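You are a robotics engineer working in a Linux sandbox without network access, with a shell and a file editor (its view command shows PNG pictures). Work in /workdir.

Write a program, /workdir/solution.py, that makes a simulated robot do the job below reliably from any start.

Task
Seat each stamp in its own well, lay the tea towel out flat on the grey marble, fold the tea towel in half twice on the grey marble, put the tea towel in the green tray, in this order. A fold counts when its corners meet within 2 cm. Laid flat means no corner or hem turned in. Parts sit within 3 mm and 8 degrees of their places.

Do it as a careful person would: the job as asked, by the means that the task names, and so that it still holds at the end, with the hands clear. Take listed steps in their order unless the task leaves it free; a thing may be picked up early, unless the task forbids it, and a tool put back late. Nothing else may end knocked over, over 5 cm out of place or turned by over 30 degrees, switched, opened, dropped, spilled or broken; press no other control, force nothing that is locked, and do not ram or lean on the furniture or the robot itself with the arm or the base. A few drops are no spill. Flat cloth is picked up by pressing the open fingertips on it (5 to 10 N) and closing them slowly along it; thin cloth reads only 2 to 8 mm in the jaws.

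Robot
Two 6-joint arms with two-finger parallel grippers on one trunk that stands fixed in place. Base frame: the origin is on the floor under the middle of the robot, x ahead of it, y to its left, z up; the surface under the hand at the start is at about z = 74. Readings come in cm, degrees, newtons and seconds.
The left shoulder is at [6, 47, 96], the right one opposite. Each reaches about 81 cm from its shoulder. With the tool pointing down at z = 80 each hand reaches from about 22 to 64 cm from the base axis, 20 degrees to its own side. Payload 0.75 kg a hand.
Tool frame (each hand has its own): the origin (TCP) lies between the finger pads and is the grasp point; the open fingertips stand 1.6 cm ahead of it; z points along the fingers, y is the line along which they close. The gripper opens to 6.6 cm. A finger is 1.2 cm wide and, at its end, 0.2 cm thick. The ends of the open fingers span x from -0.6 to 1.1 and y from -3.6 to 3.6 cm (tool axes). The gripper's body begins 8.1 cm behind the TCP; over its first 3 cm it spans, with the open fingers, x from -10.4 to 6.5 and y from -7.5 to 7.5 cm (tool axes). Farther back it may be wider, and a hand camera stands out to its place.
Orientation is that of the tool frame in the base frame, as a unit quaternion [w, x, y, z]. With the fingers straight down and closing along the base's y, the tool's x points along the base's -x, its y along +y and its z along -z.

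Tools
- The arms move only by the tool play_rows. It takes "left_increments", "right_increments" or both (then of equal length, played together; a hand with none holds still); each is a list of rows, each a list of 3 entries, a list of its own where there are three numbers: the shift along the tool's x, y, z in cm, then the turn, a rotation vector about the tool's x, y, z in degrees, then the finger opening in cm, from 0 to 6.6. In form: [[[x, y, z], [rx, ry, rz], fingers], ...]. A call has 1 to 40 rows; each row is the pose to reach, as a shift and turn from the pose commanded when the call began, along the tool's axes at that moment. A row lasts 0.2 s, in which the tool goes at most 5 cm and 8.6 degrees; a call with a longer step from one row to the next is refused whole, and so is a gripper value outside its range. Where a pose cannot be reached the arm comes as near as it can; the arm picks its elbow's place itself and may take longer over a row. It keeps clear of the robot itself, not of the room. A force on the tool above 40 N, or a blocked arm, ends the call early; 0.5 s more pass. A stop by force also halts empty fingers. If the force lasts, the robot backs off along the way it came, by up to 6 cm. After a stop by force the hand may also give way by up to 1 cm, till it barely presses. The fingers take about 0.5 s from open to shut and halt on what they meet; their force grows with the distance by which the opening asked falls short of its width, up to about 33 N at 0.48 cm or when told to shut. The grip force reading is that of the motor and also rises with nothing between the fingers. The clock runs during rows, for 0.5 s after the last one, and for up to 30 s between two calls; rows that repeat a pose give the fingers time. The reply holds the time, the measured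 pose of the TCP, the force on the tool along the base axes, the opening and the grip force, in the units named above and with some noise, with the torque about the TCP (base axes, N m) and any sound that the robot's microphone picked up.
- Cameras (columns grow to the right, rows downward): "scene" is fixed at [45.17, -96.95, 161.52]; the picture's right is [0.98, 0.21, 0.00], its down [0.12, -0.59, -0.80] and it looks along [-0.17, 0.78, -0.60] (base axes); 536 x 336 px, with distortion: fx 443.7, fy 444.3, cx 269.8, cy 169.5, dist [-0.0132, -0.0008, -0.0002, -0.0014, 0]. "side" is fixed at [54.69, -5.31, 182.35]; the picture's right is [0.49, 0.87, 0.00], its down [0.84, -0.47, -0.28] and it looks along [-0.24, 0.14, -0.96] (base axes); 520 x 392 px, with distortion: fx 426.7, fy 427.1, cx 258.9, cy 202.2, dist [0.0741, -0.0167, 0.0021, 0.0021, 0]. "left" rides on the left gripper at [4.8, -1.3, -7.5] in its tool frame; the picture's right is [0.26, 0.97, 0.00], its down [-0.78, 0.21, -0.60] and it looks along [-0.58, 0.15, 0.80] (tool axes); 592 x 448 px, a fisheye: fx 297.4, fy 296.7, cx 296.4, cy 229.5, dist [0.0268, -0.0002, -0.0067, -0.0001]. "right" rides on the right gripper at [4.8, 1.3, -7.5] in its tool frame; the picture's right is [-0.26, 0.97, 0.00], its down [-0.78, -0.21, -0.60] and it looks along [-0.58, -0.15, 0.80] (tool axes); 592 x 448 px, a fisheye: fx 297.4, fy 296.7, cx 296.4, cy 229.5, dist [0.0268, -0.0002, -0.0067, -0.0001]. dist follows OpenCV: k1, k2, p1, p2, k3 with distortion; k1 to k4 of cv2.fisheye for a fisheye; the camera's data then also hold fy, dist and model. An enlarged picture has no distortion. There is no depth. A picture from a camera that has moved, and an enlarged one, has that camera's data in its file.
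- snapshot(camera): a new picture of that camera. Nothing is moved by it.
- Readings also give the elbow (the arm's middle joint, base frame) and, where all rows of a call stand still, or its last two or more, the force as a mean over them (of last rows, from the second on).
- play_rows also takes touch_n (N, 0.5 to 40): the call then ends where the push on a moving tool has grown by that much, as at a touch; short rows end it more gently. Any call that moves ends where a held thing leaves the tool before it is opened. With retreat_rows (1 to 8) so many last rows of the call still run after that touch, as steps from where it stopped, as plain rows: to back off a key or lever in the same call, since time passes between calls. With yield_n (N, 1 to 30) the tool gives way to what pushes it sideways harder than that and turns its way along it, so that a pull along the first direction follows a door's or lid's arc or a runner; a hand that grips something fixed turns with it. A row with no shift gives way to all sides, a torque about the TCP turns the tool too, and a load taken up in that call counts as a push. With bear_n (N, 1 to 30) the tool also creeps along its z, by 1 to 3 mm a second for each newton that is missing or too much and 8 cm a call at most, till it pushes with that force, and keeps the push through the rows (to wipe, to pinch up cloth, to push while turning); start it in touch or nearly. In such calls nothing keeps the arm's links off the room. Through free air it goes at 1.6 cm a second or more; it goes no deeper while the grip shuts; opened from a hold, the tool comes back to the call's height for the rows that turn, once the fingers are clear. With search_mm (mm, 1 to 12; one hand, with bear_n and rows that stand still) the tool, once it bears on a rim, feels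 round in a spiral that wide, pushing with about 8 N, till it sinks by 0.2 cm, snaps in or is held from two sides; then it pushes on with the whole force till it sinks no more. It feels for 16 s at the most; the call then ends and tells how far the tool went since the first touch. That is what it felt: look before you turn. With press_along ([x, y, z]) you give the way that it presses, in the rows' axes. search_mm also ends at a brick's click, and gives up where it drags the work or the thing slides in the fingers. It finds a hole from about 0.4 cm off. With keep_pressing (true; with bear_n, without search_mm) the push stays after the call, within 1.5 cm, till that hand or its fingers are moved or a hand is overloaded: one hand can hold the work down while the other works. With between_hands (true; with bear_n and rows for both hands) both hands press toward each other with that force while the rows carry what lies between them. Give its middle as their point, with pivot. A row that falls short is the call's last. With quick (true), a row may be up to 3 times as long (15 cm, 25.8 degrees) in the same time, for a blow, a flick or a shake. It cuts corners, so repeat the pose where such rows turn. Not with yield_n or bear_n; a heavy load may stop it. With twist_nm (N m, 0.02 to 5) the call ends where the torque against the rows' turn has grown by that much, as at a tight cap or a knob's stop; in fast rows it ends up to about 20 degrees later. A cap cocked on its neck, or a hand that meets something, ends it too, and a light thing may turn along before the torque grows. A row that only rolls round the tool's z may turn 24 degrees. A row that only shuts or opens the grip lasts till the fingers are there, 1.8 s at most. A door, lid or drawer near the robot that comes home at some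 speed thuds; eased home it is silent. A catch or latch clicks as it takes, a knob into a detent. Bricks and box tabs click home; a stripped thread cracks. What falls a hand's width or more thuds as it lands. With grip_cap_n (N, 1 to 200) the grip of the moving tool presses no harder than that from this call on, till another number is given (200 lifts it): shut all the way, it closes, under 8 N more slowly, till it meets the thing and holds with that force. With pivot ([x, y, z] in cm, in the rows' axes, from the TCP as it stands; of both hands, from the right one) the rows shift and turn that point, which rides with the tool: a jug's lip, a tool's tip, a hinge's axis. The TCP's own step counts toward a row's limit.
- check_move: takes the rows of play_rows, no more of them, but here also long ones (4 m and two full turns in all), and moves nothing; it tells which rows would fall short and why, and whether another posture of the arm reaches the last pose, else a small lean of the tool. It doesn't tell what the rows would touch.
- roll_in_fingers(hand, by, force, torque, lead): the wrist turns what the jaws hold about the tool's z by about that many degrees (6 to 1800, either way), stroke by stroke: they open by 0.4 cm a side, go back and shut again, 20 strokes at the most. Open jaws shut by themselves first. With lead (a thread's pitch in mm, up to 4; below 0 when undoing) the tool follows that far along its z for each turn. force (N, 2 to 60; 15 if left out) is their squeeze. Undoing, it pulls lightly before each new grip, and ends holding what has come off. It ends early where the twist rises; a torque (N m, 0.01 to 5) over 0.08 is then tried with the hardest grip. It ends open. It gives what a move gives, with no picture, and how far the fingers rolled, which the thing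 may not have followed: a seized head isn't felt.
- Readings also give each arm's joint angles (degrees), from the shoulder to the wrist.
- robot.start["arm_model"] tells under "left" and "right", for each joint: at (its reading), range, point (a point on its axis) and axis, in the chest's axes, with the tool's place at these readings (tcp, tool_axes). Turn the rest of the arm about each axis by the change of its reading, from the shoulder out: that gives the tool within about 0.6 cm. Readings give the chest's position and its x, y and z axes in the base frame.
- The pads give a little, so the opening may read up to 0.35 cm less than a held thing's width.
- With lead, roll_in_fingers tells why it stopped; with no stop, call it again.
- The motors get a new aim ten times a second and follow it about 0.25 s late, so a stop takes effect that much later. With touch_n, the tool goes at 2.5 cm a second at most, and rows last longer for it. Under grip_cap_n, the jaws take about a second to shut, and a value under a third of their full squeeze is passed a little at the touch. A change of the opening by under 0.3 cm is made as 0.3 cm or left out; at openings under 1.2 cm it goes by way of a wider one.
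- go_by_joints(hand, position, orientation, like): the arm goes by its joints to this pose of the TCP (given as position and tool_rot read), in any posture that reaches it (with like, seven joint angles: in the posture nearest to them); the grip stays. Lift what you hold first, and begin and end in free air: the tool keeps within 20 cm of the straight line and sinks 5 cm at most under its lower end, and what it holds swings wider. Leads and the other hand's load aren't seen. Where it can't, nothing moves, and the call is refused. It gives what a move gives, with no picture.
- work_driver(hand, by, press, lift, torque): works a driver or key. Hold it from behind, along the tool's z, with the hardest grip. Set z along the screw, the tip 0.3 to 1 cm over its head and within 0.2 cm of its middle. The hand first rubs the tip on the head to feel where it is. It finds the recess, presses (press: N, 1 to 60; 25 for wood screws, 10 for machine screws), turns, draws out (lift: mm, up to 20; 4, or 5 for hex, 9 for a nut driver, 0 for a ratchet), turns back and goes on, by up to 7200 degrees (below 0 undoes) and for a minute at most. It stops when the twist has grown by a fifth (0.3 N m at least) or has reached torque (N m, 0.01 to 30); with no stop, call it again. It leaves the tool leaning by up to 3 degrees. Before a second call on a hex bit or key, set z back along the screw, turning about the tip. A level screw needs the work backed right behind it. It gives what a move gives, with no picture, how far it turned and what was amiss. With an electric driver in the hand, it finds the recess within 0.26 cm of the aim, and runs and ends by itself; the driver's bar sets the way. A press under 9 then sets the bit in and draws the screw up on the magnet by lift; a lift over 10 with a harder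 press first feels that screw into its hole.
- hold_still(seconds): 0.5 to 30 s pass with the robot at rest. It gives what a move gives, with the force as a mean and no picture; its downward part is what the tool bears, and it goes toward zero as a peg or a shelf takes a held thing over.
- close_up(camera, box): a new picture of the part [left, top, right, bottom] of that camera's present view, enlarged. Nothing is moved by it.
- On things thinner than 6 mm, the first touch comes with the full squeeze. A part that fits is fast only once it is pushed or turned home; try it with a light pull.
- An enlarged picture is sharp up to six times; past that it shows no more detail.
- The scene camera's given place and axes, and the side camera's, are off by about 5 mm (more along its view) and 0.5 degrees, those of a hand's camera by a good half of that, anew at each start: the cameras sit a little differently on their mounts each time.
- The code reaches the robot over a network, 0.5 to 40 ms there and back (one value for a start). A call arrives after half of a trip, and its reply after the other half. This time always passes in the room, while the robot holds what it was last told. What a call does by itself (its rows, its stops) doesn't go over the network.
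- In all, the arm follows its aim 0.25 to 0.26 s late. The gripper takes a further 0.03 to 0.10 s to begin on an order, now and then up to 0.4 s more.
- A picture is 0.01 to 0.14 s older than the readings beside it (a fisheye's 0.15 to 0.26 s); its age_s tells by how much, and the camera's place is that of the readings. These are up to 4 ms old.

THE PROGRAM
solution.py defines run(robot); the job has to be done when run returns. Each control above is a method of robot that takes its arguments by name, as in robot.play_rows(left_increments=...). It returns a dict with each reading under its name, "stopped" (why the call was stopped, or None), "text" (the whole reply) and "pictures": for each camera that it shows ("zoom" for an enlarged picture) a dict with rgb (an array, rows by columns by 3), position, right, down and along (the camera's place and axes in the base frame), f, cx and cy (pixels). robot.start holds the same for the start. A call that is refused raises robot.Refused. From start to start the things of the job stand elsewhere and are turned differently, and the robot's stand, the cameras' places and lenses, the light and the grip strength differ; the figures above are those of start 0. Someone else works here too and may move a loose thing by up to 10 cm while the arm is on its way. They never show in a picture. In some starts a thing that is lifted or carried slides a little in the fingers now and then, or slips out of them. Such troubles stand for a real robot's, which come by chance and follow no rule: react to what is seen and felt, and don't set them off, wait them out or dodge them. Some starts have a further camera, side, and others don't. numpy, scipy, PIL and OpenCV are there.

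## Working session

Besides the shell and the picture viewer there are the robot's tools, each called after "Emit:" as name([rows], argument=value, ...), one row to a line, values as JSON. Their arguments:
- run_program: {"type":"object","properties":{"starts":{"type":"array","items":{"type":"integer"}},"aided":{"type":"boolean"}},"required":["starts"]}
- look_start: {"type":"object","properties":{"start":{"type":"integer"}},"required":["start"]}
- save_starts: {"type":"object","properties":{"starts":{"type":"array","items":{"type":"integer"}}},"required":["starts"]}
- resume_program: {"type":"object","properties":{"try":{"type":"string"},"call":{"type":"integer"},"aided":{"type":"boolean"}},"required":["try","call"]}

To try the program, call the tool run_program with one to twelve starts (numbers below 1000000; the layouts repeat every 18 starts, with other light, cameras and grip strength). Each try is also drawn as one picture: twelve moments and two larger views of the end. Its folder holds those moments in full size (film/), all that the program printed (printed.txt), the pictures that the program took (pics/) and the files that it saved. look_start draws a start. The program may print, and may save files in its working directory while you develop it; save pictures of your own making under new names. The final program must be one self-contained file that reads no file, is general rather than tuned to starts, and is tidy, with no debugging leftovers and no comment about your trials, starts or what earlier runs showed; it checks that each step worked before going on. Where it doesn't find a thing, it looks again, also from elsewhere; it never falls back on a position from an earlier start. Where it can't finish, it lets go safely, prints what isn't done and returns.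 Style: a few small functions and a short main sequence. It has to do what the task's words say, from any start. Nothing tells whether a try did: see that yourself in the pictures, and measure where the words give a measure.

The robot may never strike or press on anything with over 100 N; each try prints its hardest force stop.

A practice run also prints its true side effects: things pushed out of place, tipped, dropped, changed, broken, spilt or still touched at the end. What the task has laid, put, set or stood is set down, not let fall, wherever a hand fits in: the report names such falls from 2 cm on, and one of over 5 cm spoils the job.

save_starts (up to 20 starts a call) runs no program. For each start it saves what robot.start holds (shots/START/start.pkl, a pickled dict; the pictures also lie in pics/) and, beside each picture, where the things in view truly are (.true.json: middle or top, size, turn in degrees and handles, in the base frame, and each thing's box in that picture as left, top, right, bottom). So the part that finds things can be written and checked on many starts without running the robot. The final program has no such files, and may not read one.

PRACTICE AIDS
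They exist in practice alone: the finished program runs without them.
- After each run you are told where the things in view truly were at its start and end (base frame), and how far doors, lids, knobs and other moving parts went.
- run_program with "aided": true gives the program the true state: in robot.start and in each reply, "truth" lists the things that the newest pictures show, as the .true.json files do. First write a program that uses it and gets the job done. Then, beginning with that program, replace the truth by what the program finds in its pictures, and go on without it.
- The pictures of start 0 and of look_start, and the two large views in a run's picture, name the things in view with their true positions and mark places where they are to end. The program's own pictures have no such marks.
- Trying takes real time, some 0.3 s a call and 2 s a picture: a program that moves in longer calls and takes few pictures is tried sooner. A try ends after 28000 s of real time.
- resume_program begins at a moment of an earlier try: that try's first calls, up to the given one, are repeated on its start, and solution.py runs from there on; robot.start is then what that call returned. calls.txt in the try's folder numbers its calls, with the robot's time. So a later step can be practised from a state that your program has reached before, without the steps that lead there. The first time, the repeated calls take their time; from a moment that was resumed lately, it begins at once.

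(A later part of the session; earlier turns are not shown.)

Emit:
run_program(starts=[72,73,74,80,75,76,78,81,82,85,86,89], aided=true)

```text
start 72: the program ran to its end; ended at 528 s after 390 calls; force stops 0; side effects: none; picture: runs/077_start72/film.png
truly, at the start (base frame, cm): round biscuit stamp middle [28.8, -30.0, 77.2], turned -2.0 degrees; square biscuit stamp middle [34.5, -14.3, 77.2], turned -65.0 degrees; six-sided biscuit stamp middle [33.1, -20.7, 77.2], turned -178.0 degrees; oval biscuit stamp middle [40.5, -20.7, 77.2], turned -116.0 degrees; three-sided biscuit stamp middle [35.0, -29.1, 77.2], turned -125.0 degrees; diamond biscuit stamp middle [27.0, -23.3, 77.2], turned 98.0 degrees; oblong biscuit stamp middle [41.7, -14.4, 77.2], turned 112.0 degrees; tea towel middle [40.2, 24.0, 75.6], its own corners [[40.7, 9.8, 74.1], [46.1, 22.7, 74.1], [33.3, 34.6, 74.1], [37.0, 27.4, 76.8]], 24% lying open; grey marble top [41.0, 15.0, 74.0], turned -90.0 degrees; towel tray top [39.9, 46.5, 74.4], turned -97.0 degrees; drying board middle [40.5, -21.5, 74.5], turned -90.0 degrees; stamp holder middle [50.8, -21.5, 75.8], turned -90.0 degrees; skinning box front clip middle [37.0, -35.1, 74.6], turned to 0.0 degrees (shut 0.0, open 90.0); skinning box lid middle [37.0, -42.5, 75.7], turned -180.0 degrees; skinning box right clip middle [26.7, -42.5, 74.6], turned to 0.0 degrees (shut 0.0, open 90.0); green tray middle [39.9, 46.5, 75.1], turned -97.0 degrees
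truly, at the end (base frame, cm): round biscuit stamp middle [53.4, -14.0, 78.0], turned -3.0 degrees; square biscuit stamp middle [53.4, -18.9, 78.0], turned -90.0 degrees; six-sided biscuit stamp middle [53.5, -23.9, 78.0], turned -150.0 degrees; oval biscuit stamp middle [53.5, -29.1, 78.0], turned -90.0 degrees; three-sided biscuit stamp middle [48.2, -15.2, 78.0], turned -90.0 degrees; diamond biscuit stamp middle [47.9, -21.5, 78.0], turned 90.0 degrees; oblong biscuit stamp middle [47.9, -27.9, 78.0], turned 90.0 degrees; tea towel middle [44.6, 15.1, 75.9], its own corners [[51.3, 26.9, 75.0], [28.0, 6.6, 74.5], [38.4, 7.4, 75.4], [51.1, 17.1, 77.5]], 24% lying open; grey marble top [41.0, 15.0, 74.0], turned -90.0 degrees; towel tray top [31.8, 2.9, 74.4], turned -106.0 degrees; grid middle [30.5, -64.0, 76.4], turned -90.0 degrees; skinning box back clip middle [37.0, -49.9, 74.6], turned to 0.0 degrees (shut 0.0, open 90.0); skinning box right clip middle [26.7, -42.5, 74.6], turned to 0.0 degrees (shut 0.0, open 90.0); skinning box middle [46.0, -64.0, 77.5], turned -90.0 degrees; skinning box lid middle [37.0, -42.5, 75.7], turned -180.0 degrees; skinning box front clip middle [37.0, -35.1, 74.6], turned to 0.0 degrees (shut 0.0, open 90.0)
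truly, parts that move: skinning box front clip turns from 0 (shut) to 90 (open) degrees: 0 at the start, 0 to 0 on the way, 0 at the end; skinning box right clip turns from 0 (shut) to 90 (open) degrees: 0 at the start, 0 to 0 on the way, 0 at the end; skinning box back clip turns from 0 (shut) to 90 (open) degrees: 0 at the start, 0 to 0 on the way, 0 at the end; skinning box left clip turns from 0 (shut) to 90 (open) degrees: 0 at the start, 0 to 0 on the way, 0 at the end

start 73: the program ran to its end; ended at 548 s after 382 calls; force stops 0; side effects: none; picture: runs/077_start73/film.png
truly, at the start (base frame, cm): round biscuit stamp middle [28.3, -16.9, 77.2], turned 33.0 degrees; square biscuit stamp middle [36.5, -2.5, 77.2], turned -56.0 degrees; six-sided biscuit stamp middle [35.4, -11.0, 77.2], turned 71.0 degrees; oval biscuit stamp middle [40.9, -20.3, 77.2], turned -6.0 degrees; three-sided biscuit stamp middle [35.0, -19.0, 77.2], turned -125.0 degrees; diamond biscuit stamp middle [27.3, -4.8, 77.2], turned 128.0 degrees; oblong biscuit stamp middle [40.7, -11.5, 77.2], turned -80.0 degrees; tea towel middle [39.9, 30.8, 75.8], its own corners [[41.3, 16.2, 74.1], [45.8, 30.3, 74.1], [33.0, 41.7, 74.1], [35.0, 32.3, 75.6]], 21% lying open; grey marble top [41.0, 25.0, 74.0], turned -90.0 degrees; towel tray top [39.2, 56.6, 74.4], turned -83.0 degrees; drying board middle [40.5, -11.5, 74.5], turned -90.0 degrees; stamp holder middle [50.8, -11.5, 75.8], turned -90.0 degrees; green tray middle [39.2, 56.6, 75.1], turned -83.0 degrees; skinning box front clip middle [37.0, -25.1, 74.6], turned to 0.0 degrees (shut 0.0, open 90.0); skinning box lid middle [37.0, -32.5, 75.7], turned -180.0 degrees; skinning box right clip middle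 [26.7, -32.5, 74.6], turned to 0.0 degrees (shut 0.0, open 90.0)
truly, at the end (base frame, cm): round biscuit stamp middle [53.4, -4.1, 78.0], turned 64.0 degrees; square biscuit stamp middle [53.4, -9.0, 78.0], turned -90.0 degrees; six-sided biscuit stamp middle [53.4, -14.1, 78.0], turned 90.0 degrees; oval biscuit stamp middle [53.4, -19.0, 78.0], turned -89.0 degrees; three-sided biscuit stamp middle [48.3, -5.3, 78.0], turned -90.0 degrees; diamond biscuit stamp middle [47.9, -11.5, 78.0], turned 90.0 degrees; oblong biscuit stamp middle [47.9, -18.0, 78.0], turned -90.0 degrees; tea towel middle [49.2, 22.2, 75.3], its own corners [[50.4, 31.3, 75.4], [45.2, 21.9, 74.1], [34.4, 9.5, 74.1], [59.2, 30.4, 74.4]], 24% lying open; grey marble top [41.0, 25.0, 74.0], turned -90.0 degrees; towel tray top [39.2, 56.6, 74.4], turned -83.0 degrees; grid middle [30.5, -54.0, 76.4], turned -90.0 degrees; tray middle [32.0, -74.5, 74.8], turned -90.0 degrees; skinning box middle [46.0, -54.0, 77.5], turned -90.0 degrees; skinning box back clip middle [37.0, -39.8, 74.6], turned to 0.0 degrees (shut 0.0, open 90.0); skinning box right clip middle [26.7, -32.5, 74.6], turned to 0.0 degrees (shut 0.0, open 90.0); skinning box lid middle [37.0, -32.5, 75.7], turned -180.0 degrees
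truly, parts that move: skinning box front clip turns from 0 (shut) to 90 (open) degrees: 0 at the start, 0 to 0 on the way, 0 at the end; skinning box right clip turns from 0 (shut) to 90 (open) degrees: 0 at the start, 0 to 0 on the way, 0 at the end; skinning box back clip turns from 0 (shut) to 90 (open) degrees: 0 at the start, 0 to 0 on the way, 0 at the end; skinning box left clip turns from 0 (shut) to 90 (open) degrees: 0 at the start, 0 to 0 on the way, 0 at the end; second window handle turns from 0 (shut) to 90 (open) degrees: 0 at the start, 0 to 0 on the way, 0 at the end

start 74: the program ran to its end; ended at 605 s after 431 calls; force stops 0; side effects: none; picture: runs/077_start74/film.png
truly, at the start (base frame, cm): round biscuit stamp middle [28.0, -18.7, 77.2], turned -90.0 degrees; square biscuit stamp middle [40.8, -17.9, 77.2], turned -83.0 degrees; six-sided biscuit stamp middle [29.8, -11.9, 77.2], turned -71.0 degrees; oval biscuit stamp middle [35.8, -2.7, 77.2], turned -148.0 degrees; three-sided biscuit stamp middle [35.0, -19.1, 77.2], turned -125.0 degrees; diamond biscuit stamp middle [28.0, -4.3, 77.2], turned -120.0 degrees; oblong biscuit stamp middle [41.3, -6.9, 77.2], turned -108.0 degrees; tea towel middle [37.9, 28.4, 75.8], its own corners [[39.0, 15.1, 74.1], [43.9, 29.3, 74.1], [32.1, 39.6, 74.1], [32.9, 31.1, 76.6]], 20% lying open; grey marble top [41.0, 25.0, 74.0], turned -90.0 degrees; towel tray top [39.6, 56.6, 74.4], turned -78.0 degrees; drying board middle [40.5, -11.5, 74.5], turned -90.0 degrees; stamp holder middle [50.8, -11.5, 75.8], turned -90.0 degrees; skinning box front clip middle [37.0, -25.1, 74.6], turned to 0.0 degrees (shut 0.0, open 90.0); skinning box lid middle [37.0, -32.5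, 75.7], turned -180.0 degrees; skinning box right clip middle [26.7, -32.5, 74.6], turned to 0.0 degrees (shut 0.0, open 90.0); green tray middle [39.6, 56.6, 75.1], turned -78.0 degrees
truly, at the end (base frame, cm): round biscuit stamp middle [53.5, -4.1, 78.0], turned -62.0 degrees; square biscuit stamp middle [53.4, -9.1, 78.0], turned -90.0 degrees; six-sided biscuit stamp middle [53.4, -14.0, 78.0], turned -90.0 degrees; oval biscuit stamp middle [53.5, -19.1, 78.0], turned -90.0 degrees; three-sided biscuit stamp middle [48.3, -5.4, 78.0], turned -90.0 degrees; diamond biscuit stamp middle [48.0, -11.6, 78.0], turned -90.0 degrees; oblong biscuit stamp middle [47.9, -18.0, 78.0], turned -90.0 degrees; tea towel middle [36.6, 12.4, 74.7], its own corners [[17.6, 30.5, 73.3], [26.6, -10.1, 75.1], [50.7, 2.8, 74.1], [48.4, 35.4, 74.1]], 83% lying open; grey marble top [41.0, 25.0, 74.0], turned -90.0 degrees; towel tray top [39.6, 56.6, 74.4], turned -78.0 degrees; grid middle [30.5, -54.0, 76.4], turned -90.0 degrees; tray middle [32.0, -74.5, 74.8], turned -90.0 degrees; skinning box middle [46.0, -54.0, 77.5], turned -90.0 degrees; skinning box back clip middle [37.0, -39.9, 74.6], turned to 0.0 degrees (shut 0.0, open 90.0); skinning box right clip middle [26.7, -32.5, 74.6], turned to 0.0 degrees (shut 0.0, open 90.0); skinning box lid middle [37.0, -32.5, 75.7], turned -180.0 degrees
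truly, parts that move: skinning box front clip turns from 0 (shut) to 90 (open) degrees: 0 at the start, 0 to 0 on the way, 0 at the end; skinning box right clip turns from 0 (shut) to 90 (open) degrees: 0 at the start, 0 to 0 on the way, 0 at the end; skinning box back clip turns from 0 (shut) to 90 (open) degrees: 0 at the start, 0 to 0 on the way, 0 at the end; skinning box left clip turns from 0 (shut) to 90 (open) degrees: 0 at the start, 0 to 0 on the way, 0 at the end; second window handle turns from 0 (shut) to 90 (open) degrees: 0 at the start, 0 to 0 on the way, 0 at the end

start 80: the program ran to its end; ended at 316 s after 206 calls; force stops 0; side effects: none; picture: runs/077_start80/film.png
truly, at the start (base frame, cm): round biscuit stamp middle [28.0, -38.7, 77.2], turned -90.0 degrees; square biscuit stamp middle [34.5, -24.3, 77.2], turned -65.0 degrees; six-sided biscuit stamp middle [28.0, -31.5, 77.2], turned -75.0 degrees; oval biscuit stamp middle [34.5, -31.5, 77.2], turned -40.0 degrees; three-sided biscuit stamp middle [35.0, -39.1, 77.2], turned -125.0 degrees; diamond biscuit stamp middle [28.0, -24.3, 77.2], turned -120.0 degrees; oblong biscuit stamp middle [40.7, -27.4, 77.2], turned 66.0 degrees; tea towel middle [36.1, 6.6, 76.0], its own corners [[38.2, -7.8, 74.1], [41.7, 5.4, 74.1], [28.4, 16.1, 74.1], [32.7, 9.0, 77.0]], 21% lying open; grey marble top [41.0, 5.0, 74.0], turned -90.0 degrees; towel tray top [40.8, 36.4, 74.4], turned -88.0 degrees; drying board middle [40.5, -31.5, 74.5], turned -90.0 degrees; stamp holder middle [50.8, -31.5, 75.8], turned -90.0 degrees; skinning box front clip middle [37.0, -45.1, 74.6], turned to 0.0 degrees (shut 0.0, open 90.0); skinning box lid middle [37.0, -52.5, 75.7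], turned -180.0 degrees; green tray middle [40.8, 36.4, 75.1], turned -88.0 degrees; skinning box right clip middle [26.7, -52.5, 74.6], turned to 0.0 degrees (shut 0.0, open 90.0)
truly, at the end (base frame, cm): round biscuit stamp middle [28.0, -38.7, 77.2], turned -90.0 degrees; square biscuit stamp middle [34.5, -24.3, 77.2], turned -65.0 degrees; six-sided biscuit stamp middle [28.0, -31.5, 77.2], turned -75.0 degrees; oval biscuit stamp middle [34.5, -31.5, 77.2], turned -40.0 degrees; three-sided biscuit stamp middle [35.0, -39.1, 77.2], turned -125.0 degrees; diamond biscuit stamp middle [28.0, -24.3, 77.2], turned -120.0 degrees; oblong biscuit stamp middle [40.7, -27.4, 77.2], turned 66.0 degrees; tea towel middle [51.0, 1.4, 75.0], its own corners [[51.8, 26.5, 74.9], [56.8, -10.3, 74.1], [53.7, -19.3, 76.2], [45.7, 0.2, 74.1]], 30% lying open; grey marble top [41.0, 5.0, 74.0], turned -90.0 degrees; towel tray top [40.8, 36.4, 74.4], turned -88.0 degrees; skinning box right clip middle [26.7, -52.5, 74.6], turned to 0.0 degrees (shut 0.0, open 90.0); skinning box back clip middle [37.0, -59.9, 74.6], turned to 0.0 degrees (shut 0.0, open 90.0); skinning box lid middle [37.0, -52.5, 75.7], turned -180.0 degrees; grid middle [30.5, -74.0, 76.4], turned -90.0 degrees; skinning box front clip middle [37.0, -45.1, 74.6], turned to 0.0 degrees (shut 0.0, open 90.0); skinning box left clip middle [47.3, -52.5, 74.6], turned to 0.0 degrees (shut 0.0, open 90.0)
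truly, parts that move: skinning box front clip turns from 0 (shut) to 90 (open) degrees: 0 at the start, 0 to 0 on the way, 0 at the end; skinning box right clip turns from 0 (shut) to 90 (open) degrees: 0 at the start, 0 to 0 on the way, 0 at the end; skinning box back clip turns from 0 (shut) to 90 (open) degrees: 0 at the start, 0 to 0 on the way, 0 at the end; skinning box left clip turns from 0 (shut) to 90 (open) degrees: 0 at the start, 0 to 0 on the way, 0 at the end; second window handle turns from 0 (shut) to 90 (open) degrees: 0 at the start, 0 to 0 on the way, 0 at the end

start 75: the program ran to its end; ended at 513 s after 335 calls; force stops 0; side effects: none; picture: runs/077_start75/film.png
truly, at the start (base frame, cm): round biscuit stamp middle [28.0, -28.7, 77.2], turned -90.0 degrees; square biscuit stamp middle [34.3, -12.0, 77.2], turned 57.0 degrees; six-sided biscuit stamp middle [28.0, -21.5, 77.2], turned -75.0 degrees; oval biscuit stamp middle [34.5, -21.5, 77.2], turned -40.0 degrees; three-sided biscuit stamp middle [40.1, -30.8, 77.2], turned -94.0 degrees; diamond biscuit stamp middle [28.0, -14.3, 77.2], turned -120.0 degrees; oblong biscuit stamp middle [39.5, -20.4, 77.2], turned -88.0 degrees; tea towel middle [39.1, 15.1, 76.0], its own corners [[41.6, 1.1, 74.1], [45.0, 14.7, 74.1], [32.0, 25.9, 74.1], [31.2, 15.6, 74.1]], 21% lying open; grey marble top [41.0, 15.0, 74.0], turned -90.0 degrees; towel tray top [39.0, 49.5, 74.4], turned -90.0 degrees; drying board middle [40.5, -21.5, 74.5], turned -90.0 degrees; stamp holder middle [50.8, -21.5, 75.8], turned -90.0 degrees; skinning box front clip middle [37.0, -35.1, 74.6], turned to 0.0 degrees (shut 0.0, open 90.0); skinning box lid middle [37.0, -42.5,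 75.7], turned -180.0 degrees; skinning box right clip middle [26.7, -42.5, 74.6], turned to 0.0 degrees (shut 0.0, open 90.0); skinning box left clip middle [47.3, -42.5, 74.6], turned to 0.0 degrees (shut 0.0, open 90.0)
truly, at the end (base frame, cm): round biscuit stamp middle [28.0, -28.7, 77.2], turned -90.0 degrees; square biscuit stamp middle [34.3, -12.0, 77.2], turned 57.0 degrees; six-sided biscuit stamp middle [28.0, -21.5, 77.2], turned -75.0 degrees; oval biscuit stamp middle [34.5, -21.5, 77.2], turned -40.0 degrees; three-sided biscuit stamp middle [40.1, -30.8, 77.2], turned -94.0 degrees; diamond biscuit stamp middle [28.0, -14.3, 77.2], turned -120.0 degrees; oblong biscuit stamp middle [39.5, -20.4, 77.2], turned -88.0 degrees; tea towel middle [39.1, 50.1, 74.8], its own corners [[50.2, 43.5, 74.6], [49.3, 42.8, 74.5], [49.6, 42.7, 75.1], [50.7, 44.0, 75.3]], 26% lying open; grey marble top [41.0, 15.0, 74.0], turned -90.0 degrees; towel tray top [39.0, 49.5, 74.4], turned -90.0 degrees; grid middle [30.5, -64.0, 76.4], turned -90.0 degrees; skinning box back clip middle [37.0, -49.9, 74.6], turned to 0.0 degrees (shut 0.0, open 90.0); skinning box right clip middle [26.7, -42.5, 74.6], turned to 0.0 degrees (shut 0.0, open 90.0); skinning box middle [46.0, -64.0, 77.5], turned -90.0 degrees; skinning box lid middle [37.0, -42.5, 75.7], turned -180.0 degrees; skinning box front clip middle [37.0, -35.1, 74.6], turned to 0.0 degrees (shut 0.0, open 90.0)
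truly, parts that move: skinning box front clip turns from 0 (shut) to 90 (open) degrees: 0 at the start, 0 to 0 on the way, 0 at the end; skinning box right clip turns from 0 (shut) to 90 (open) degrees: 0 at the start, 0 to 0 on the way, 0 at the end; skinning box left clip turns from 0 (shut) to 90 (open) degrees: 0 at the start, 0 to 0 on the way, 0 at the end; skinning box back clip turns from 0 (shut) to 90 (open) degrees: 0 at the start, 0 to 0 on the way, 0 at the end; second window handle turns from 0 (shut) to 90 (open) degrees: 0 at the start, 0 to 0 on the way, 0 at the end

start 76: the program ran to its end; ended at 507 s after 333 calls; force stops 0; side effects: none; picture: runs/077_start76/film.png
truly, at the start (base frame, cm): round biscuit stamp middle [29.1, -30.1, 77.2], turned -31.0 degrees; square biscuit stamp middle [36.2, -15.6, 77.2], turned 69.0 degrees; six-sided biscuit stamp middle [28.0, -21.5, 77.2], turned -75.0 degrees; oval biscuit stamp middle [34.5, -21.5, 77.2], turned -40.0 degrees; three-sided biscuit stamp middle [38.6, -27.3, 77.2], turned 175.0 degrees; diamond biscuit stamp middle [27.8, -11.7, 77.2], turned 104.0 degrees; oblong biscuit stamp middle [40.7, -21.5, 77.2], turned -80.0 degrees; tea towel middle [38.8, 14.7, 75.9], its own corners [[41.0, 0.6, 74.1], [44.5, 13.3, 74.1], [32.8, 25.9, 74.1], [35.9, 16.9, 77.2]], 21% lying open; grey marble top [41.0, 15.0, 74.0], turned -90.0 degrees; towel tray top [39.6, 49.3, 74.4], turned -90.0 degrees; drying board middle [40.5, -21.5, 74.5], turned -90.0 degrees; stamp holder middle [50.8, -21.5, 75.8], turned -90.0 degrees; skinning box front clip middle [37.0, -35.1, 74.6], turned to 0.0 degrees (shut 0.0, open 90.0)
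truly, at the end (base frame, cm): round biscuit stamp middle [29.1, -30.1, 77.2], turned -31.0 degrees; square biscuit stamp middle [36.2, -15.6, 77.2], turned 69.0 degrees; six-sided biscuit stamp middle [28.0, -21.5, 77.2], turned -75.0 degrees; oval biscuit stamp middle [34.5, -21.5, 77.2], turned -40.0 degrees; three-sided biscuit stamp middle [38.6, -27.3, 77.2], turned 175.0 degrees; diamond biscuit stamp middle [27.8, -11.7, 77.2], turned 104.0 degrees; oblong biscuit stamp middle [40.7, -21.5, 77.2], turned -80.0 degrees; tea towel middle [39.6, 49.1, 74.8], its own corners [[50.8, 42.4, 74.8], [49.5, 41.3, 74.5], [50.8, 42.4, 75.0], [50.8, 43.1, 75.2]], 27% lying open; grey marble top [41.0, 15.0, 74.0], turned -90.0 degrees; towel tray top [39.6, 49.3, 74.4], turned -90.0 degrees; grid middle [30.5, -64.0, 76.4], turned -90.0 degrees; skinning box back clip middle [37.0, -49.9, 74.6], turned to 0.0 degrees (shut 0.0, open 90.0); skinning box right clip middle [26.7, -42.5, 74.6], turned to 0.0 degrees (shut 0.0, open 90.0); skinning box lid middle [37.0, -42.5, 75.7], turned -180.0 degrees; skinning box middle [46.0, -64.0, 77.5], turned -90.0 degrees; skinning box front clip middle [37.0, -35.1, 74.6], turned to 0.0 degrees (shut 0.0, open 90.0)
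truly, parts that move: skinning box front clip turns from 0 (shut) to 90 (open) degrees: 0 at the start, 0 to 0 on the way, 0 at the end; skinning box back clip turns from 0 (shut) to 90 (open) degrees: 0 at the start, 0 to 0 on the way, 0 at the end; skinning box right clip turns from 0 (shut) to 90 (open) degrees: 0 at the start, 0 to 0 on the way, 0 at the end; second window handle turns from 0 (shut) to 90 (open) degrees: 0 at the start, 0 to 0 on the way, 0 at the end; skinning box left clip turns from 0 (shut) to 90 (open) degrees: 0 at the start, 0 to 0 on the way, 0 at the end

start 78: the program ran to its end; ended at 372 s after 241 calls; force stops 0; side effects: none; picture: runs/077_start78/film.png
truly, at the start (base frame, cm): round biscuit stamp middle [28.4, -30.8, 77.2], turned -160.0 degrees; square biscuit stamp middle [34.5, -14.3, 77.2], turned -65.0 degrees; six-sided biscuit stamp middle [28.5, -24.8, 77.2], turned 102.0 degrees; oval biscuit stamp middle [40.2, -13.2, 77.2], turned 96.0 degrees; three-sided biscuit stamp middle [35.0, -29.1, 77.2], turned -125.0 degrees; diamond biscuit stamp middle [28.0, -14.3, 77.2], turned -120.0 degrees; oblong biscuit stamp middle [35.4, -20.5, 77.2], turned -69.0 degrees; tea towel middle [42.5, 19.7, 75.9], its own corners [[41.1, 5.9, 74.1], [47.6, 18.4, 74.1], [37.0, 32.1, 74.1], [38.9, 23.2, 76.8]], 22% lying open; grey marble top [41.0, 15.0, 74.0], turned -90.0 degrees; towel tray top [39.9, 48.6, 74.4], turned -92.0 degrees; drying board middle [40.5, -21.5, 74.5], turned -90.0 degrees; stamp holder middle [50.8, -21.5, 75.8], turned -90.0 degrees; skinning box front clip middle [37.0, -35.1, 74.6], turned to 0.0 degrees (shut 0.0, open 90.0); green tray middle [39.9, 48.6, 75.1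], turned -92.0 degrees
truly, at the end (base frame, cm): round biscuit stamp middle [28.4, -30.8, 77.2], turned -160.0 degrees; square biscuit stamp middle [34.5, -14.3, 77.2], turned -65.0 degrees; six-sided biscuit stamp middle [28.5, -24.8, 77.2], turned 102.0 degrees; oval biscuit stamp middle [40.2, -13.2, 77.2], turned 96.0 degrees; three-sided biscuit stamp middle [35.0, -29.1, 77.2], turned -125.0 degrees; diamond biscuit stamp middle [28.0, -14.3, 77.2], turned -120.0 degrees; oblong biscuit stamp middle [35.4, -20.5, 77.2], turned -69.0 degrees; tea towel middle [40.4, 48.5, 75.0], its own corners [[52.0, 42.6, 75.0], [51.5, 41.4, 74.5], [50.4, 41.2, 75.2], [50.3, 41.9, 75.5]], 26% lying open; grey marble top [41.0, 15.0, 74.0], turned -90.0 degrees; towel tray top [39.9, 48.6, 74.4], turned -92.0 degrees; grid middle [30.5, -64.0, 76.4], turned -90.0 degrees; skinning box back clip middle [37.0, -49.9, 74.6], turned to 0.0 degrees (shut 0.0, open 90.0); skinning box right clip middle [26.7, -42.5, 74.6], turned to 0.0 degrees (shut 0.0, open 90.0); skinning box middle [46.0, -64.0, 77.5], turned -90.0 degrees; skinning box lid middle [37.0, -42.5, 75.7], turned -180.0 degrees; green tray middle [39.9, 48.6, 75.1], turned -92.0 degrees
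truly, parts that move: skinning box front clip turns from 0 (shut) to 90 (open) degrees: 0 at the start, 0 to 0 on the way, 0 at the end; skinning box back clip turns from 0 (shut) to 90 (open) degrees: 0 at the start, 0 to 0 on the way, 0 at the end; skinning box right clip turns from 0 (shut) to 90 (open) degrees: 0 at the start, 0 to 0 on the way, 0 at the end; second window handle turns from 0 (shut) to 90 (open) degrees: 0 at the start, 0 to 0 on the way, 0 at the end; skinning box left clip turns from 0 (shut) to 90 (open) degrees: 0 at the start, 0 to 0 on the way, 0 at the end

start 81: the program ran to its end; ended at 475 s after 296 calls; force stops 0; side effects: none; picture: runs/077_start81/film.png
truly, at the start (base frame, cm): round biscuit stamp middle [28.0, -28.7, 77.2], turned -90.0 degrees; square biscuit stamp middle [40.1, -12.8, 77.2], turned -52.0 degrees; six-sided biscuit stamp middle [28.0, -21.5, 77.2], turned -75.0 degrees; oval biscuit stamp middle [34.5, -21.5, 77.2], turned -40.0 degrees; three-sided biscuit stamp middle [35.0, -29.1, 77.2], turned -125.0 degrees; diamond biscuit stamp middle [28.0, -14.3, 77.2], turned -120.0 degrees; oblong biscuit stamp middle [40.7, -21.5, 77.2], turned -80.0 degrees; tea towel middle [37.7, 21.2, 75.9], its own corners [[38.7, 8.0, 74.1], [43.0, 22.6, 74.1], [29.7, 32.1, 74.1], [35.6, 23.5, 77.4]], 20% lying open; grey marble top [41.0, 15.0, 74.0], turned -90.0 degrees; towel tray top [39.4, 48.3, 74.4], turned -84.0 degrees; drying board middle [40.5, -21.5, 74.5], turned -90.0 degrees; stamp holder middle [50.8, -21.5, 75.8], turned -90.0 degrees; skinning box front clip middle [37.0, -35.1, 74.6], turned to 0.0 degrees (shut 0.0, open 90.0); skinning box lid middle [37.0, -42.5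, 75.7], turned -180.0 degrees; skinning box right clip middle [26.7, -42.5, 74.6], turned to 0.0 degrees (shut 0.0, open 90.0)
truly, at the end (base frame, cm): round biscuit stamp middle [28.0, -28.7, 77.2], turned -90.0 degrees; square biscuit stamp middle [40.1, -12.8, 77.2], turned -52.0 degrees; six-sided biscuit stamp middle [28.0, -21.5, 77.2], turned -75.0 degrees; oval biscuit stamp middle [34.5, -21.5, 77.2], turned -40.0 degrees; three-sided biscuit stamp middle [35.0, -29.1, 77.2], turned -125.0 degrees; diamond biscuit stamp middle [28.0, -14.3, 77.2], turned -120.0 degrees; oblong biscuit stamp middle [40.7, -21.5, 77.2], turned -80.0 degrees; tea towel middle [39.0, 49.2, 74.8], its own corners [[49.6, 42.1, 75.7], [49.6, 43.6, 74.9], [50.0, 41.8, 74.5], [51.9, 45.4, 75.8]], 28% lying open; grey marble top [41.0, 15.0, 74.0], turned -90.0 degrees; towel tray top [39.4, 48.3, 74.4], turned -84.0 degrees; grid middle [30.5, -64.0, 76.4], turned -90.0 degrees; skinning box back clip middle [37.0, -49.9, 74.6], turned to 0.0 degrees (shut 0.0, open 90.0); skinning box right clip middle [26.7, -42.5, 74.6], turned to 0.0 degrees (shut 0.0, open 90.0); skinning box middle [46.0, -64.0, 77.5], turned -90.0 degrees; skinning box lid middle [37.0, -42.5, 75.7], turned -180.0 degrees; skinning box front clip middle [37.0, -35.1, 74.6], turned to 0.0 degrees (shut 0.0, open 90.0)
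truly, parts that move: skinning box front clip turns from 0 (shut) to 90 (open) degrees: 0 at the start, 0 to 0 on the way, 0 at the end; skinning box right clip turns from 0 (shut) to 90 (open) degrees: 0 at the start, 0 to 0 on the way, 0 at the end; skinning box back clip turns from 0 (shut) to 90 (open) degrees: 0 at the start, 0 to 0 on the way, 0 at the end; second window handle turns from 0 (shut) to 90 (open) degrees: 0 at the start, 0 to 0 on the way, 0 at the end; skinning box left clip turns from 0 (shut) to 90 (open) degrees: 0 at the start, 0 to 0 on the way, 0 at the end

start 82: the program ran to its end; ended at 480 s after 293 calls; force stops 0; side effects: none; picture: runs/077_start82/film.png
truly, at the start (base frame, cm): round biscuit stamp middle [28.0, -28.7, 77.2], turned -90.0 degrees; square biscuit stamp middle [34.5, -14.3, 77.2], turned -65.0 degrees; six-sided biscuit stamp middle [27.8, -22.8, 77.2], turned -129.0 degrees; oval biscuit stamp middle [34.5, -21.5, 77.2], turned -40.0 degrees; three-sided biscuit stamp middle [35.0, -29.1, 77.2], turned -125.0 degrees; diamond biscuit stamp middle [28.0, -14.3, 77.2], turned -120.0 degrees; oblong biscuit stamp middle [40.7, -21.5, 77.2], turned -80.0 degrees; tea towel middle [36.2, 18.1, 75.9], its own corners [[38.4, 4.9, 74.1], [42.3, 17.3, 74.1], [29.1, 28.1, 74.1], [32.6, 19.4, 77.5]], 21% lying open; grey marble top [41.0, 15.0, 74.0], turned -90.0 degrees; towel tray top [41.4, 49.3, 74.4], turned -91.0 degrees; drying board middle [40.5, -21.5, 74.5], turned -90.0 degrees; stamp holder middle [50.8, -21.5, 75.8], turned -90.0 degrees; skinning box front clip middle [37.0, -35.1, 74.6], turned to 0.0 degrees (shut 0.0, open 90.0); skinning box lid middle [37.0, -42.5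, 75.7], turned -180.0 degrees; skinning box left clip middle [47.3, -42.5, 74.6], turned to 0.0 degrees (shut 0.0, open 90.0); skinning box right clip middle [26.7, -42.5, 74.6], turned to 0.0 degrees (shut 0.0, open 90.0)
truly, at the end (base frame, cm): round biscuit stamp middle [28.0, -28.7, 77.2], turned -90.0 degrees; square biscuit stamp middle [34.5, -14.3, 77.2], turned -65.0 degrees; six-sided biscuit stamp middle [27.8, -22.8, 77.2], turned -129.0 degrees; oval biscuit stamp middle [34.5, -21.5, 77.2], turned -40.0 degrees; three-sided biscuit stamp middle [35.0, -29.1, 77.2], turned -125.0 degrees; diamond biscuit stamp middle [28.0, -14.3, 77.2], turned -120.0 degrees; oblong biscuit stamp middle [40.7, -21.5, 77.2], turned -80.0 degrees; tea towel middle [41.1, 51.0, 74.9], its own corners [[53.1, 44.4, 75.7], [52.7, 46.0, 75.0], [51.2, 43.0, 74.6], [52.8, 46.6, 74.7]], 26% lying open; grey marble top [41.0, 15.0, 74.0], turned -90.0 degrees; towel tray top [41.4, 49.3, 74.4], turned -91.0 degrees; grid middle [30.5, -64.0, 76.4], turned -90.0 degrees; skinning box back clip middle [37.0, -49.9, 74.6], turned to 0.0 degrees (shut 0.0, open 90.0); skinning box right clip middle [26.7, -42.5, 74.6], turned to 0.0 degrees (shut 0.0, open 90.0); skinning box middle [46.0, -64.0, 77.5], turned -90.0 degrees; skinning box lid middle [37.0, -42.5, 75.7], turned -180.0 degrees; green tray middle [41.4, 49.3, 75.1], turned -91.0 degrees
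truly, parts that move: skinning box front clip turns from 0 (shut) to 90 (open) degrees: 0 at the start, 0 to 0 on the way, 0 at the end; skinning box left clip turns from 0 (shut) to 90 (open) degrees: 0 at the start, 0 to 0 on the way, 0 at the end; skinning box right clip turns from 0 (shut) to 90 (open) degrees: 0 at the start, 0 to 0 on the way, 0 at the end; skinning box back clip turns from 0 (shut) to 90 (open) degrees: 0 at the start, 0 to 0 on the way, 0 at the end; second window handle turns from 0 (shut) to 90 (open) degrees: 0 at the start, 0 to 0 on the way, 0 at the end

start 85: the program ran to its end; ended at 345 s after 221 calls; force stops 0; side effects: none; picture: runs/077_start85/film.png
truly, at the start (base frame, cm): round biscuit stamp middle [28.0, -28.7, 77.2], turned -90.0 degrees; square biscuit stamp middle [34.5, -14.3, 77.2], turned -65.0 degrees; six-sided biscuit stamp middle [40.4, -13.6, 77.2], turned 109.0 degrees; oval biscuit stamp middle [34.5, -21.5, 77.2], turned -40.0 degrees; three-sided biscuit stamp middle [35.0, -29.1, 77.2], turned -125.0 degrees; diamond biscuit stamp middle [28.0, -14.3, 77.2], turned -120.0 degrees; oblong biscuit stamp middle [40.7, -21.5, 77.2], turned -80.0 degrees; tea towel middle [41.3, 16.9, 75.7], its own corners [[40.6, 2.8, 74.1], [47.1, 16.2, 74.1], [35.8, 28.5, 74.1], [44.8, 20.7, 77.6]], 21% lying open; grey marble top [41.0, 15.0, 74.0], turned -90.0 degrees; towel tray top [40.9, 48.0, 74.4], turned -95.0 degrees; drying board middle [40.5, -21.5, 74.5], turned -90.0 degrees; stamp holder middle [50.8, -21.5, 75.8], turned -90.0 degrees; skinning box front clip middle [37.0, -35.1, 74.6], turned to 0.0 degrees (shut 0.0, open 90.0); skinning box lid middle [37.0, -42.5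, 75.7], turned -180.0 degrees; skinning box right clip middle [26.7, -42.5, 74.6], turned to 0.0 degrees (shut 0.0, open 90.0); skinning box left clip middle [47.3, -42.5, 74.6], turned to 0.0 degrees (shut 0.0, open 90.0)
truly, at the end (base frame, cm): round biscuit stamp middle [28.0, -28.7, 77.2], turned -90.0 degrees; square biscuit stamp middle [34.5, -14.3, 77.2], turned -65.0 degrees; six-sided biscuit stamp middle [40.4, -13.6, 77.2], turned 109.0 degrees; oval biscuit stamp middle [34.5, -21.5, 77.2], turned -40.0 degrees; three-sided biscuit stamp middle [35.0, -29.1, 77.2], turned -125.0 degrees; diamond biscuit stamp middle [28.0, -14.3, 77.2], turned -120.0 degrees; oblong biscuit stamp middle [40.7, -21.5, 77.2], turned -80.0 degrees; tea towel middle [44.6, 15.3, 74.7], its own corners [[24.9, 8.7, 74.1], [53.7, 38.1, 76.6], [35.1, 18.2, 74.2], [49.1, -10.4, 74.1]], 57% lying open; grey marble top [41.0, 15.0, 74.0], turned -90.0 degrees; towel tray top [40.9, 48.0, 74.4], turned -95.0 degrees; grid middle [30.5, -64.0, 76.4], turned -90.0 degrees; skinning box back clip middle [37.0, -49.9, 74.6], turned to 0.0 degrees (shut 0.0, open 90.0); skinning box right clip middle [26.7, -42.5, 74.6], turned to 0.0 degrees (shut 0.0, open 90.0); skinning box middle [46.0, -64.0, 77.5], turned -90.0 degrees; skinning box lid middle [37.0, -42.5, 75.7], turned -180.0 degrees; skinning box front clip middle [37.0, -35.1, 74.6], turned to 0.0 degrees (shut 0.0, open 90.0)
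truly, parts that move: skinning box front clip turns from 0 (shut) to 90 (open) degrees: 0 at the start, 0 to 0 on the way, 0 at the end; skinning box right clip turns from 0 (shut) to 90 (open) degrees: 0 at the start, 0 to 0 on the way, 0 at the end; skinning box left clip turns from 0 (shut) to 90 (open) degrees: 0 at the start, 0 to 0 on the way, 0 at the end; skinning box back clip turns from 0 (shut) to 90 (open) degrees: 0 at the start, 0 to 0 on the way, 0 at the end; second window handle turns from 0 (shut) to 90 (open) degrees: 0 at the start, 0 to 0 on the way, 0 at the end

start 86: the program ran to its end; ended at 375 s after 241 calls; force stops 0; side effects: none; picture: runs/077_start86/film.png
truly, at the start (base frame, cm): round biscuit stamp middle [28.0, -28.7, 77.2], turned -90.0 degrees; square biscuit stamp middle [41.3, -13.2, 77.2], turned -43.0 degrees; six-sided biscuit stamp middle [28.0, -21.5, 77.2], turned -75.0 degrees; oval biscuit stamp middle [34.5, -21.5, 77.2], turned -40.0 degrees; three-sided biscuit stamp middle [35.1, -13.3, 77.2], turned -162.0 degrees; diamond biscuit stamp middle [28.0, -14.3, 77.2], turned -120.0 degrees; oblong biscuit stamp middle [39.8, -29.8, 77.2], turned 3.0 degrees; tea towel middle [42.9, 23.4, 75.9], its own corners [[41.9, 9.3, 74.1], [48.7, 23.0, 74.1], [36.9, 34.3, 74.1], [35.0, 26.7, 74.5]], 20% lying open; grey marble top [41.0, 15.0, 74.0], turned -90.0 degrees; towel tray top [41.1, 48.9, 74.4], turned -87.0 degrees; drying board middle [40.5, -21.5, 74.5], turned -90.0 degrees; stamp holder middle [50.8, -21.5, 75.8], turned -90.0 degrees; skinning box front clip middle [37.0, -35.1, 74.6], turned to 0.0 degrees (shut 0.0, open 90.0); skinning box lid middle [37.0, -42.5,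 75.7], turned -180.0 degrees; skinning box right clip middle [26.7, -42.5, 74.6], turned to 0.0 degrees (shut 0.0, open 90.0); skinning box left clip middle [47.3, -42.5, 74.6], turned to 0.0 degrees (shut 0.0, open 90.0)
truly, at the end (base frame, cm): round biscuit stamp middle [28.0, -28.7, 77.2], turned -90.0 degrees; square biscuit stamp middle [41.3, -13.2, 77.2], turned -43.0 degrees; six-sided biscuit stamp middle [28.0, -21.5, 77.2], turned -75.0 degrees; oval biscuit stamp middle [34.5, -21.5, 77.2], turned -40.0 degrees; three-sided biscuit stamp middle [35.1, -13.3, 77.2], turned -162.0 degrees; diamond biscuit stamp middle [28.0, -14.3, 77.2], turned -120.0 degrees; oblong biscuit stamp middle [39.8, -29.8, 77.2], turned 3.0 degrees; tea towel middle [41.5, 49.3, 74.8], its own corners [[53.2, 43.7, 74.7], [51.7, 42.2, 74.5], [53.1, 43.2, 75.2], [52.9, 43.4, 75.4]], 26% lying open; grey marble top [41.0, 15.0, 74.0], turned -90.0 degrees; towel tray top [41.1, 48.9, 74.4], turned -87.0 degrees; grid middle [30.5, -64.0, 76.4], turned -90.0 degrees; skinning box back clip middle [37.0, -49.9, 74.6], turned to 0.0 degrees (shut 0.0, open 90.0); skinning box right clip middle [26.7, -42.5, 74.6], turned to 0.0 degrees (shut 0.0, open 90.0); skinning box middle [46.0, -64.0, 77.5], turned -90.0 degrees; skinning box lid middle [37.0, -42.5, 75.7], turned -180.0 degrees; skinning box front clip middle [37.0, -35.1, 74.6], turned to 0.0 degrees (shut 0.0, open 90.0)
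truly, parts that move: skinning box front clip turns from 0 (shut) to 90 (open) degrees: 0 at the start, 0 to 0 on the way, 0 at the end; skinning box right clip turns from 0 (shut) to 90 (open) degrees: 0 at the start, 0 to 0 on the way, 0 at the end; skinning box left clip turns from 0 (shut) to 90 (open) degrees: 0 at the start, 0 to 0 on the way, 0 at the end; skinning box back clip turns from 0 (shut) to 90 (open) degrees: 0 at the start, 0 to 0 on the way, 0 at the end; second window handle turns from 0 (shut) to 90 (open) degrees: 0 at the start, 0 to 0 on the way, 0 at the end

start 89: the program ran to its end; ended at 401 s after 252 calls; force stops 0; side effects: none; picture: runs/077_start89/film.png
truly, at the start (base frame, cm): round biscuit stamp middle [28.0, -28.7, 77.2], turned -90.0 degrees; square biscuit stamp middle [35.9, -11.6, 77.2], turned -72.0 degrees; six-sided biscuit stamp middle [32.0, -20.7, 77.2], turned -94.0 degrees; oval biscuit stamp middle [41.4, -28.2, 77.2], turned 171.0 degrees; three-sided biscuit stamp middle [35.0, -29.0, 77.2], turned -125.0 degrees; diamond biscuit stamp middle [28.0, -14.3, 77.2], turned -120.0 degrees; oblong biscuit stamp middle [38.9, -22.0, 77.2], turned 153.0 degrees; tea towel middle [34.9, 23.2, 75.9], its own corners [[37.4, 9.2, 74.1], [41.0, 23.7, 74.2], [27.9, 33.9, 74.1], [30.0, 25.9, 76.5]], 21% lying open; grey marble top [41.0, 15.0, 74.0], turned -90.0 degrees; towel tray top [39.2, 48.5, 74.4], turned -94.0 degrees; drying board middle [40.5, -21.5, 74.5], turned -90.0 degrees; stamp holder middle [50.8, -21.5, 75.8], turned -90.0 degrees; skinning box front clip middle [37.0, -35.1, 74.6], turned to 0.0 degrees (shut 0.0, open 90.0); skinning box lid middle [37.0, -42.5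, 75.7], turned -180.0 degrees; skinning box right clip middle [26.7, -42.5, 74.6], turned to 0.0 degrees (shut 0.0, open 90.0); skinning box left clip middle [47.3, -42.5, 74.6], turned to 0.0 degrees (shut 0.0, open 90.0)
truly, at the end (base frame, cm): round biscuit stamp middle [28.0, -28.7, 77.2], turned -90.0 degrees; square biscuit stamp middle [35.9, -11.6, 77.2], turned -72.0 degrees; six-sided biscuit stamp middle [32.0, -20.7, 77.2], turned -94.0 degrees; oval biscuit stamp middle [41.4, -28.2, 77.2], turned 171.0 degrees; three-sided biscuit stamp middle [35.0, -29.0, 77.2], turned -125.0 degrees; oblong biscuit stamp middle [38.9, -22.0, 77.2], turned 153.0 degrees; tea towel middle [38.8, 48.3, 75.0], its own corners [[26.3, 42.4, 74.5], [28.6, 40.4, 74.9], [30.0, 39.5, 75.1], [29.4, 39.9, 74.5]], 26% lying open; grey marble top [41.0, 15.0, 74.0], turned -90.0 degrees; towel tray top [39.2, 48.5, 74.4], turned -94.0 degrees; grid middle [30.5, -64.0, 76.4], turned -90.0 degrees; skinning box back clip middle [37.0, -49.8, 74.6], turned to 0.0 degrees (shut 0.0, open 90.0); skinning box right clip middle [26.7, -42.5, 74.6], turned to 0.0 degrees (shut 0.0, open 90.0); skinning box middle [46.0, -64.0, 77.5], turned -90.0 degrees; skinning box lid middle [37.0, -42.5, 75.7], turned -180.0 degrees; green tray middle [39.2, 48.5, 75.1], turned -94.0 degrees; skinning box front clip middle [37.0, -35.1, 74.6], turned to 0.0 degrees (shut 0.0, open 90.0)
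truly, parts that move: skinning box front clip turns from 0 (shut) to 90 (open) degrees: 0 at the start, 0 to 0 on the way, 0 at the end; skinning box right clip turns from 0 (shut) to 90 (open) degrees: 0 at the start, 0 to 0 on the way, 0 at the end; skinning box left clip turns from 0 (shut) to 90 (open) degrees: 0 at the start, 0 to 0 on the way, 0 at the end; skinning box back clip turns from 0 (shut) to 90 (open) degrees: 0 at the start, 0 to 0 on the way, 0 at the end; second window handle turns from 0 (shut) to 90 (open) degrees: 0 at the start, 0 to 0 on the way, 0 at the end
```

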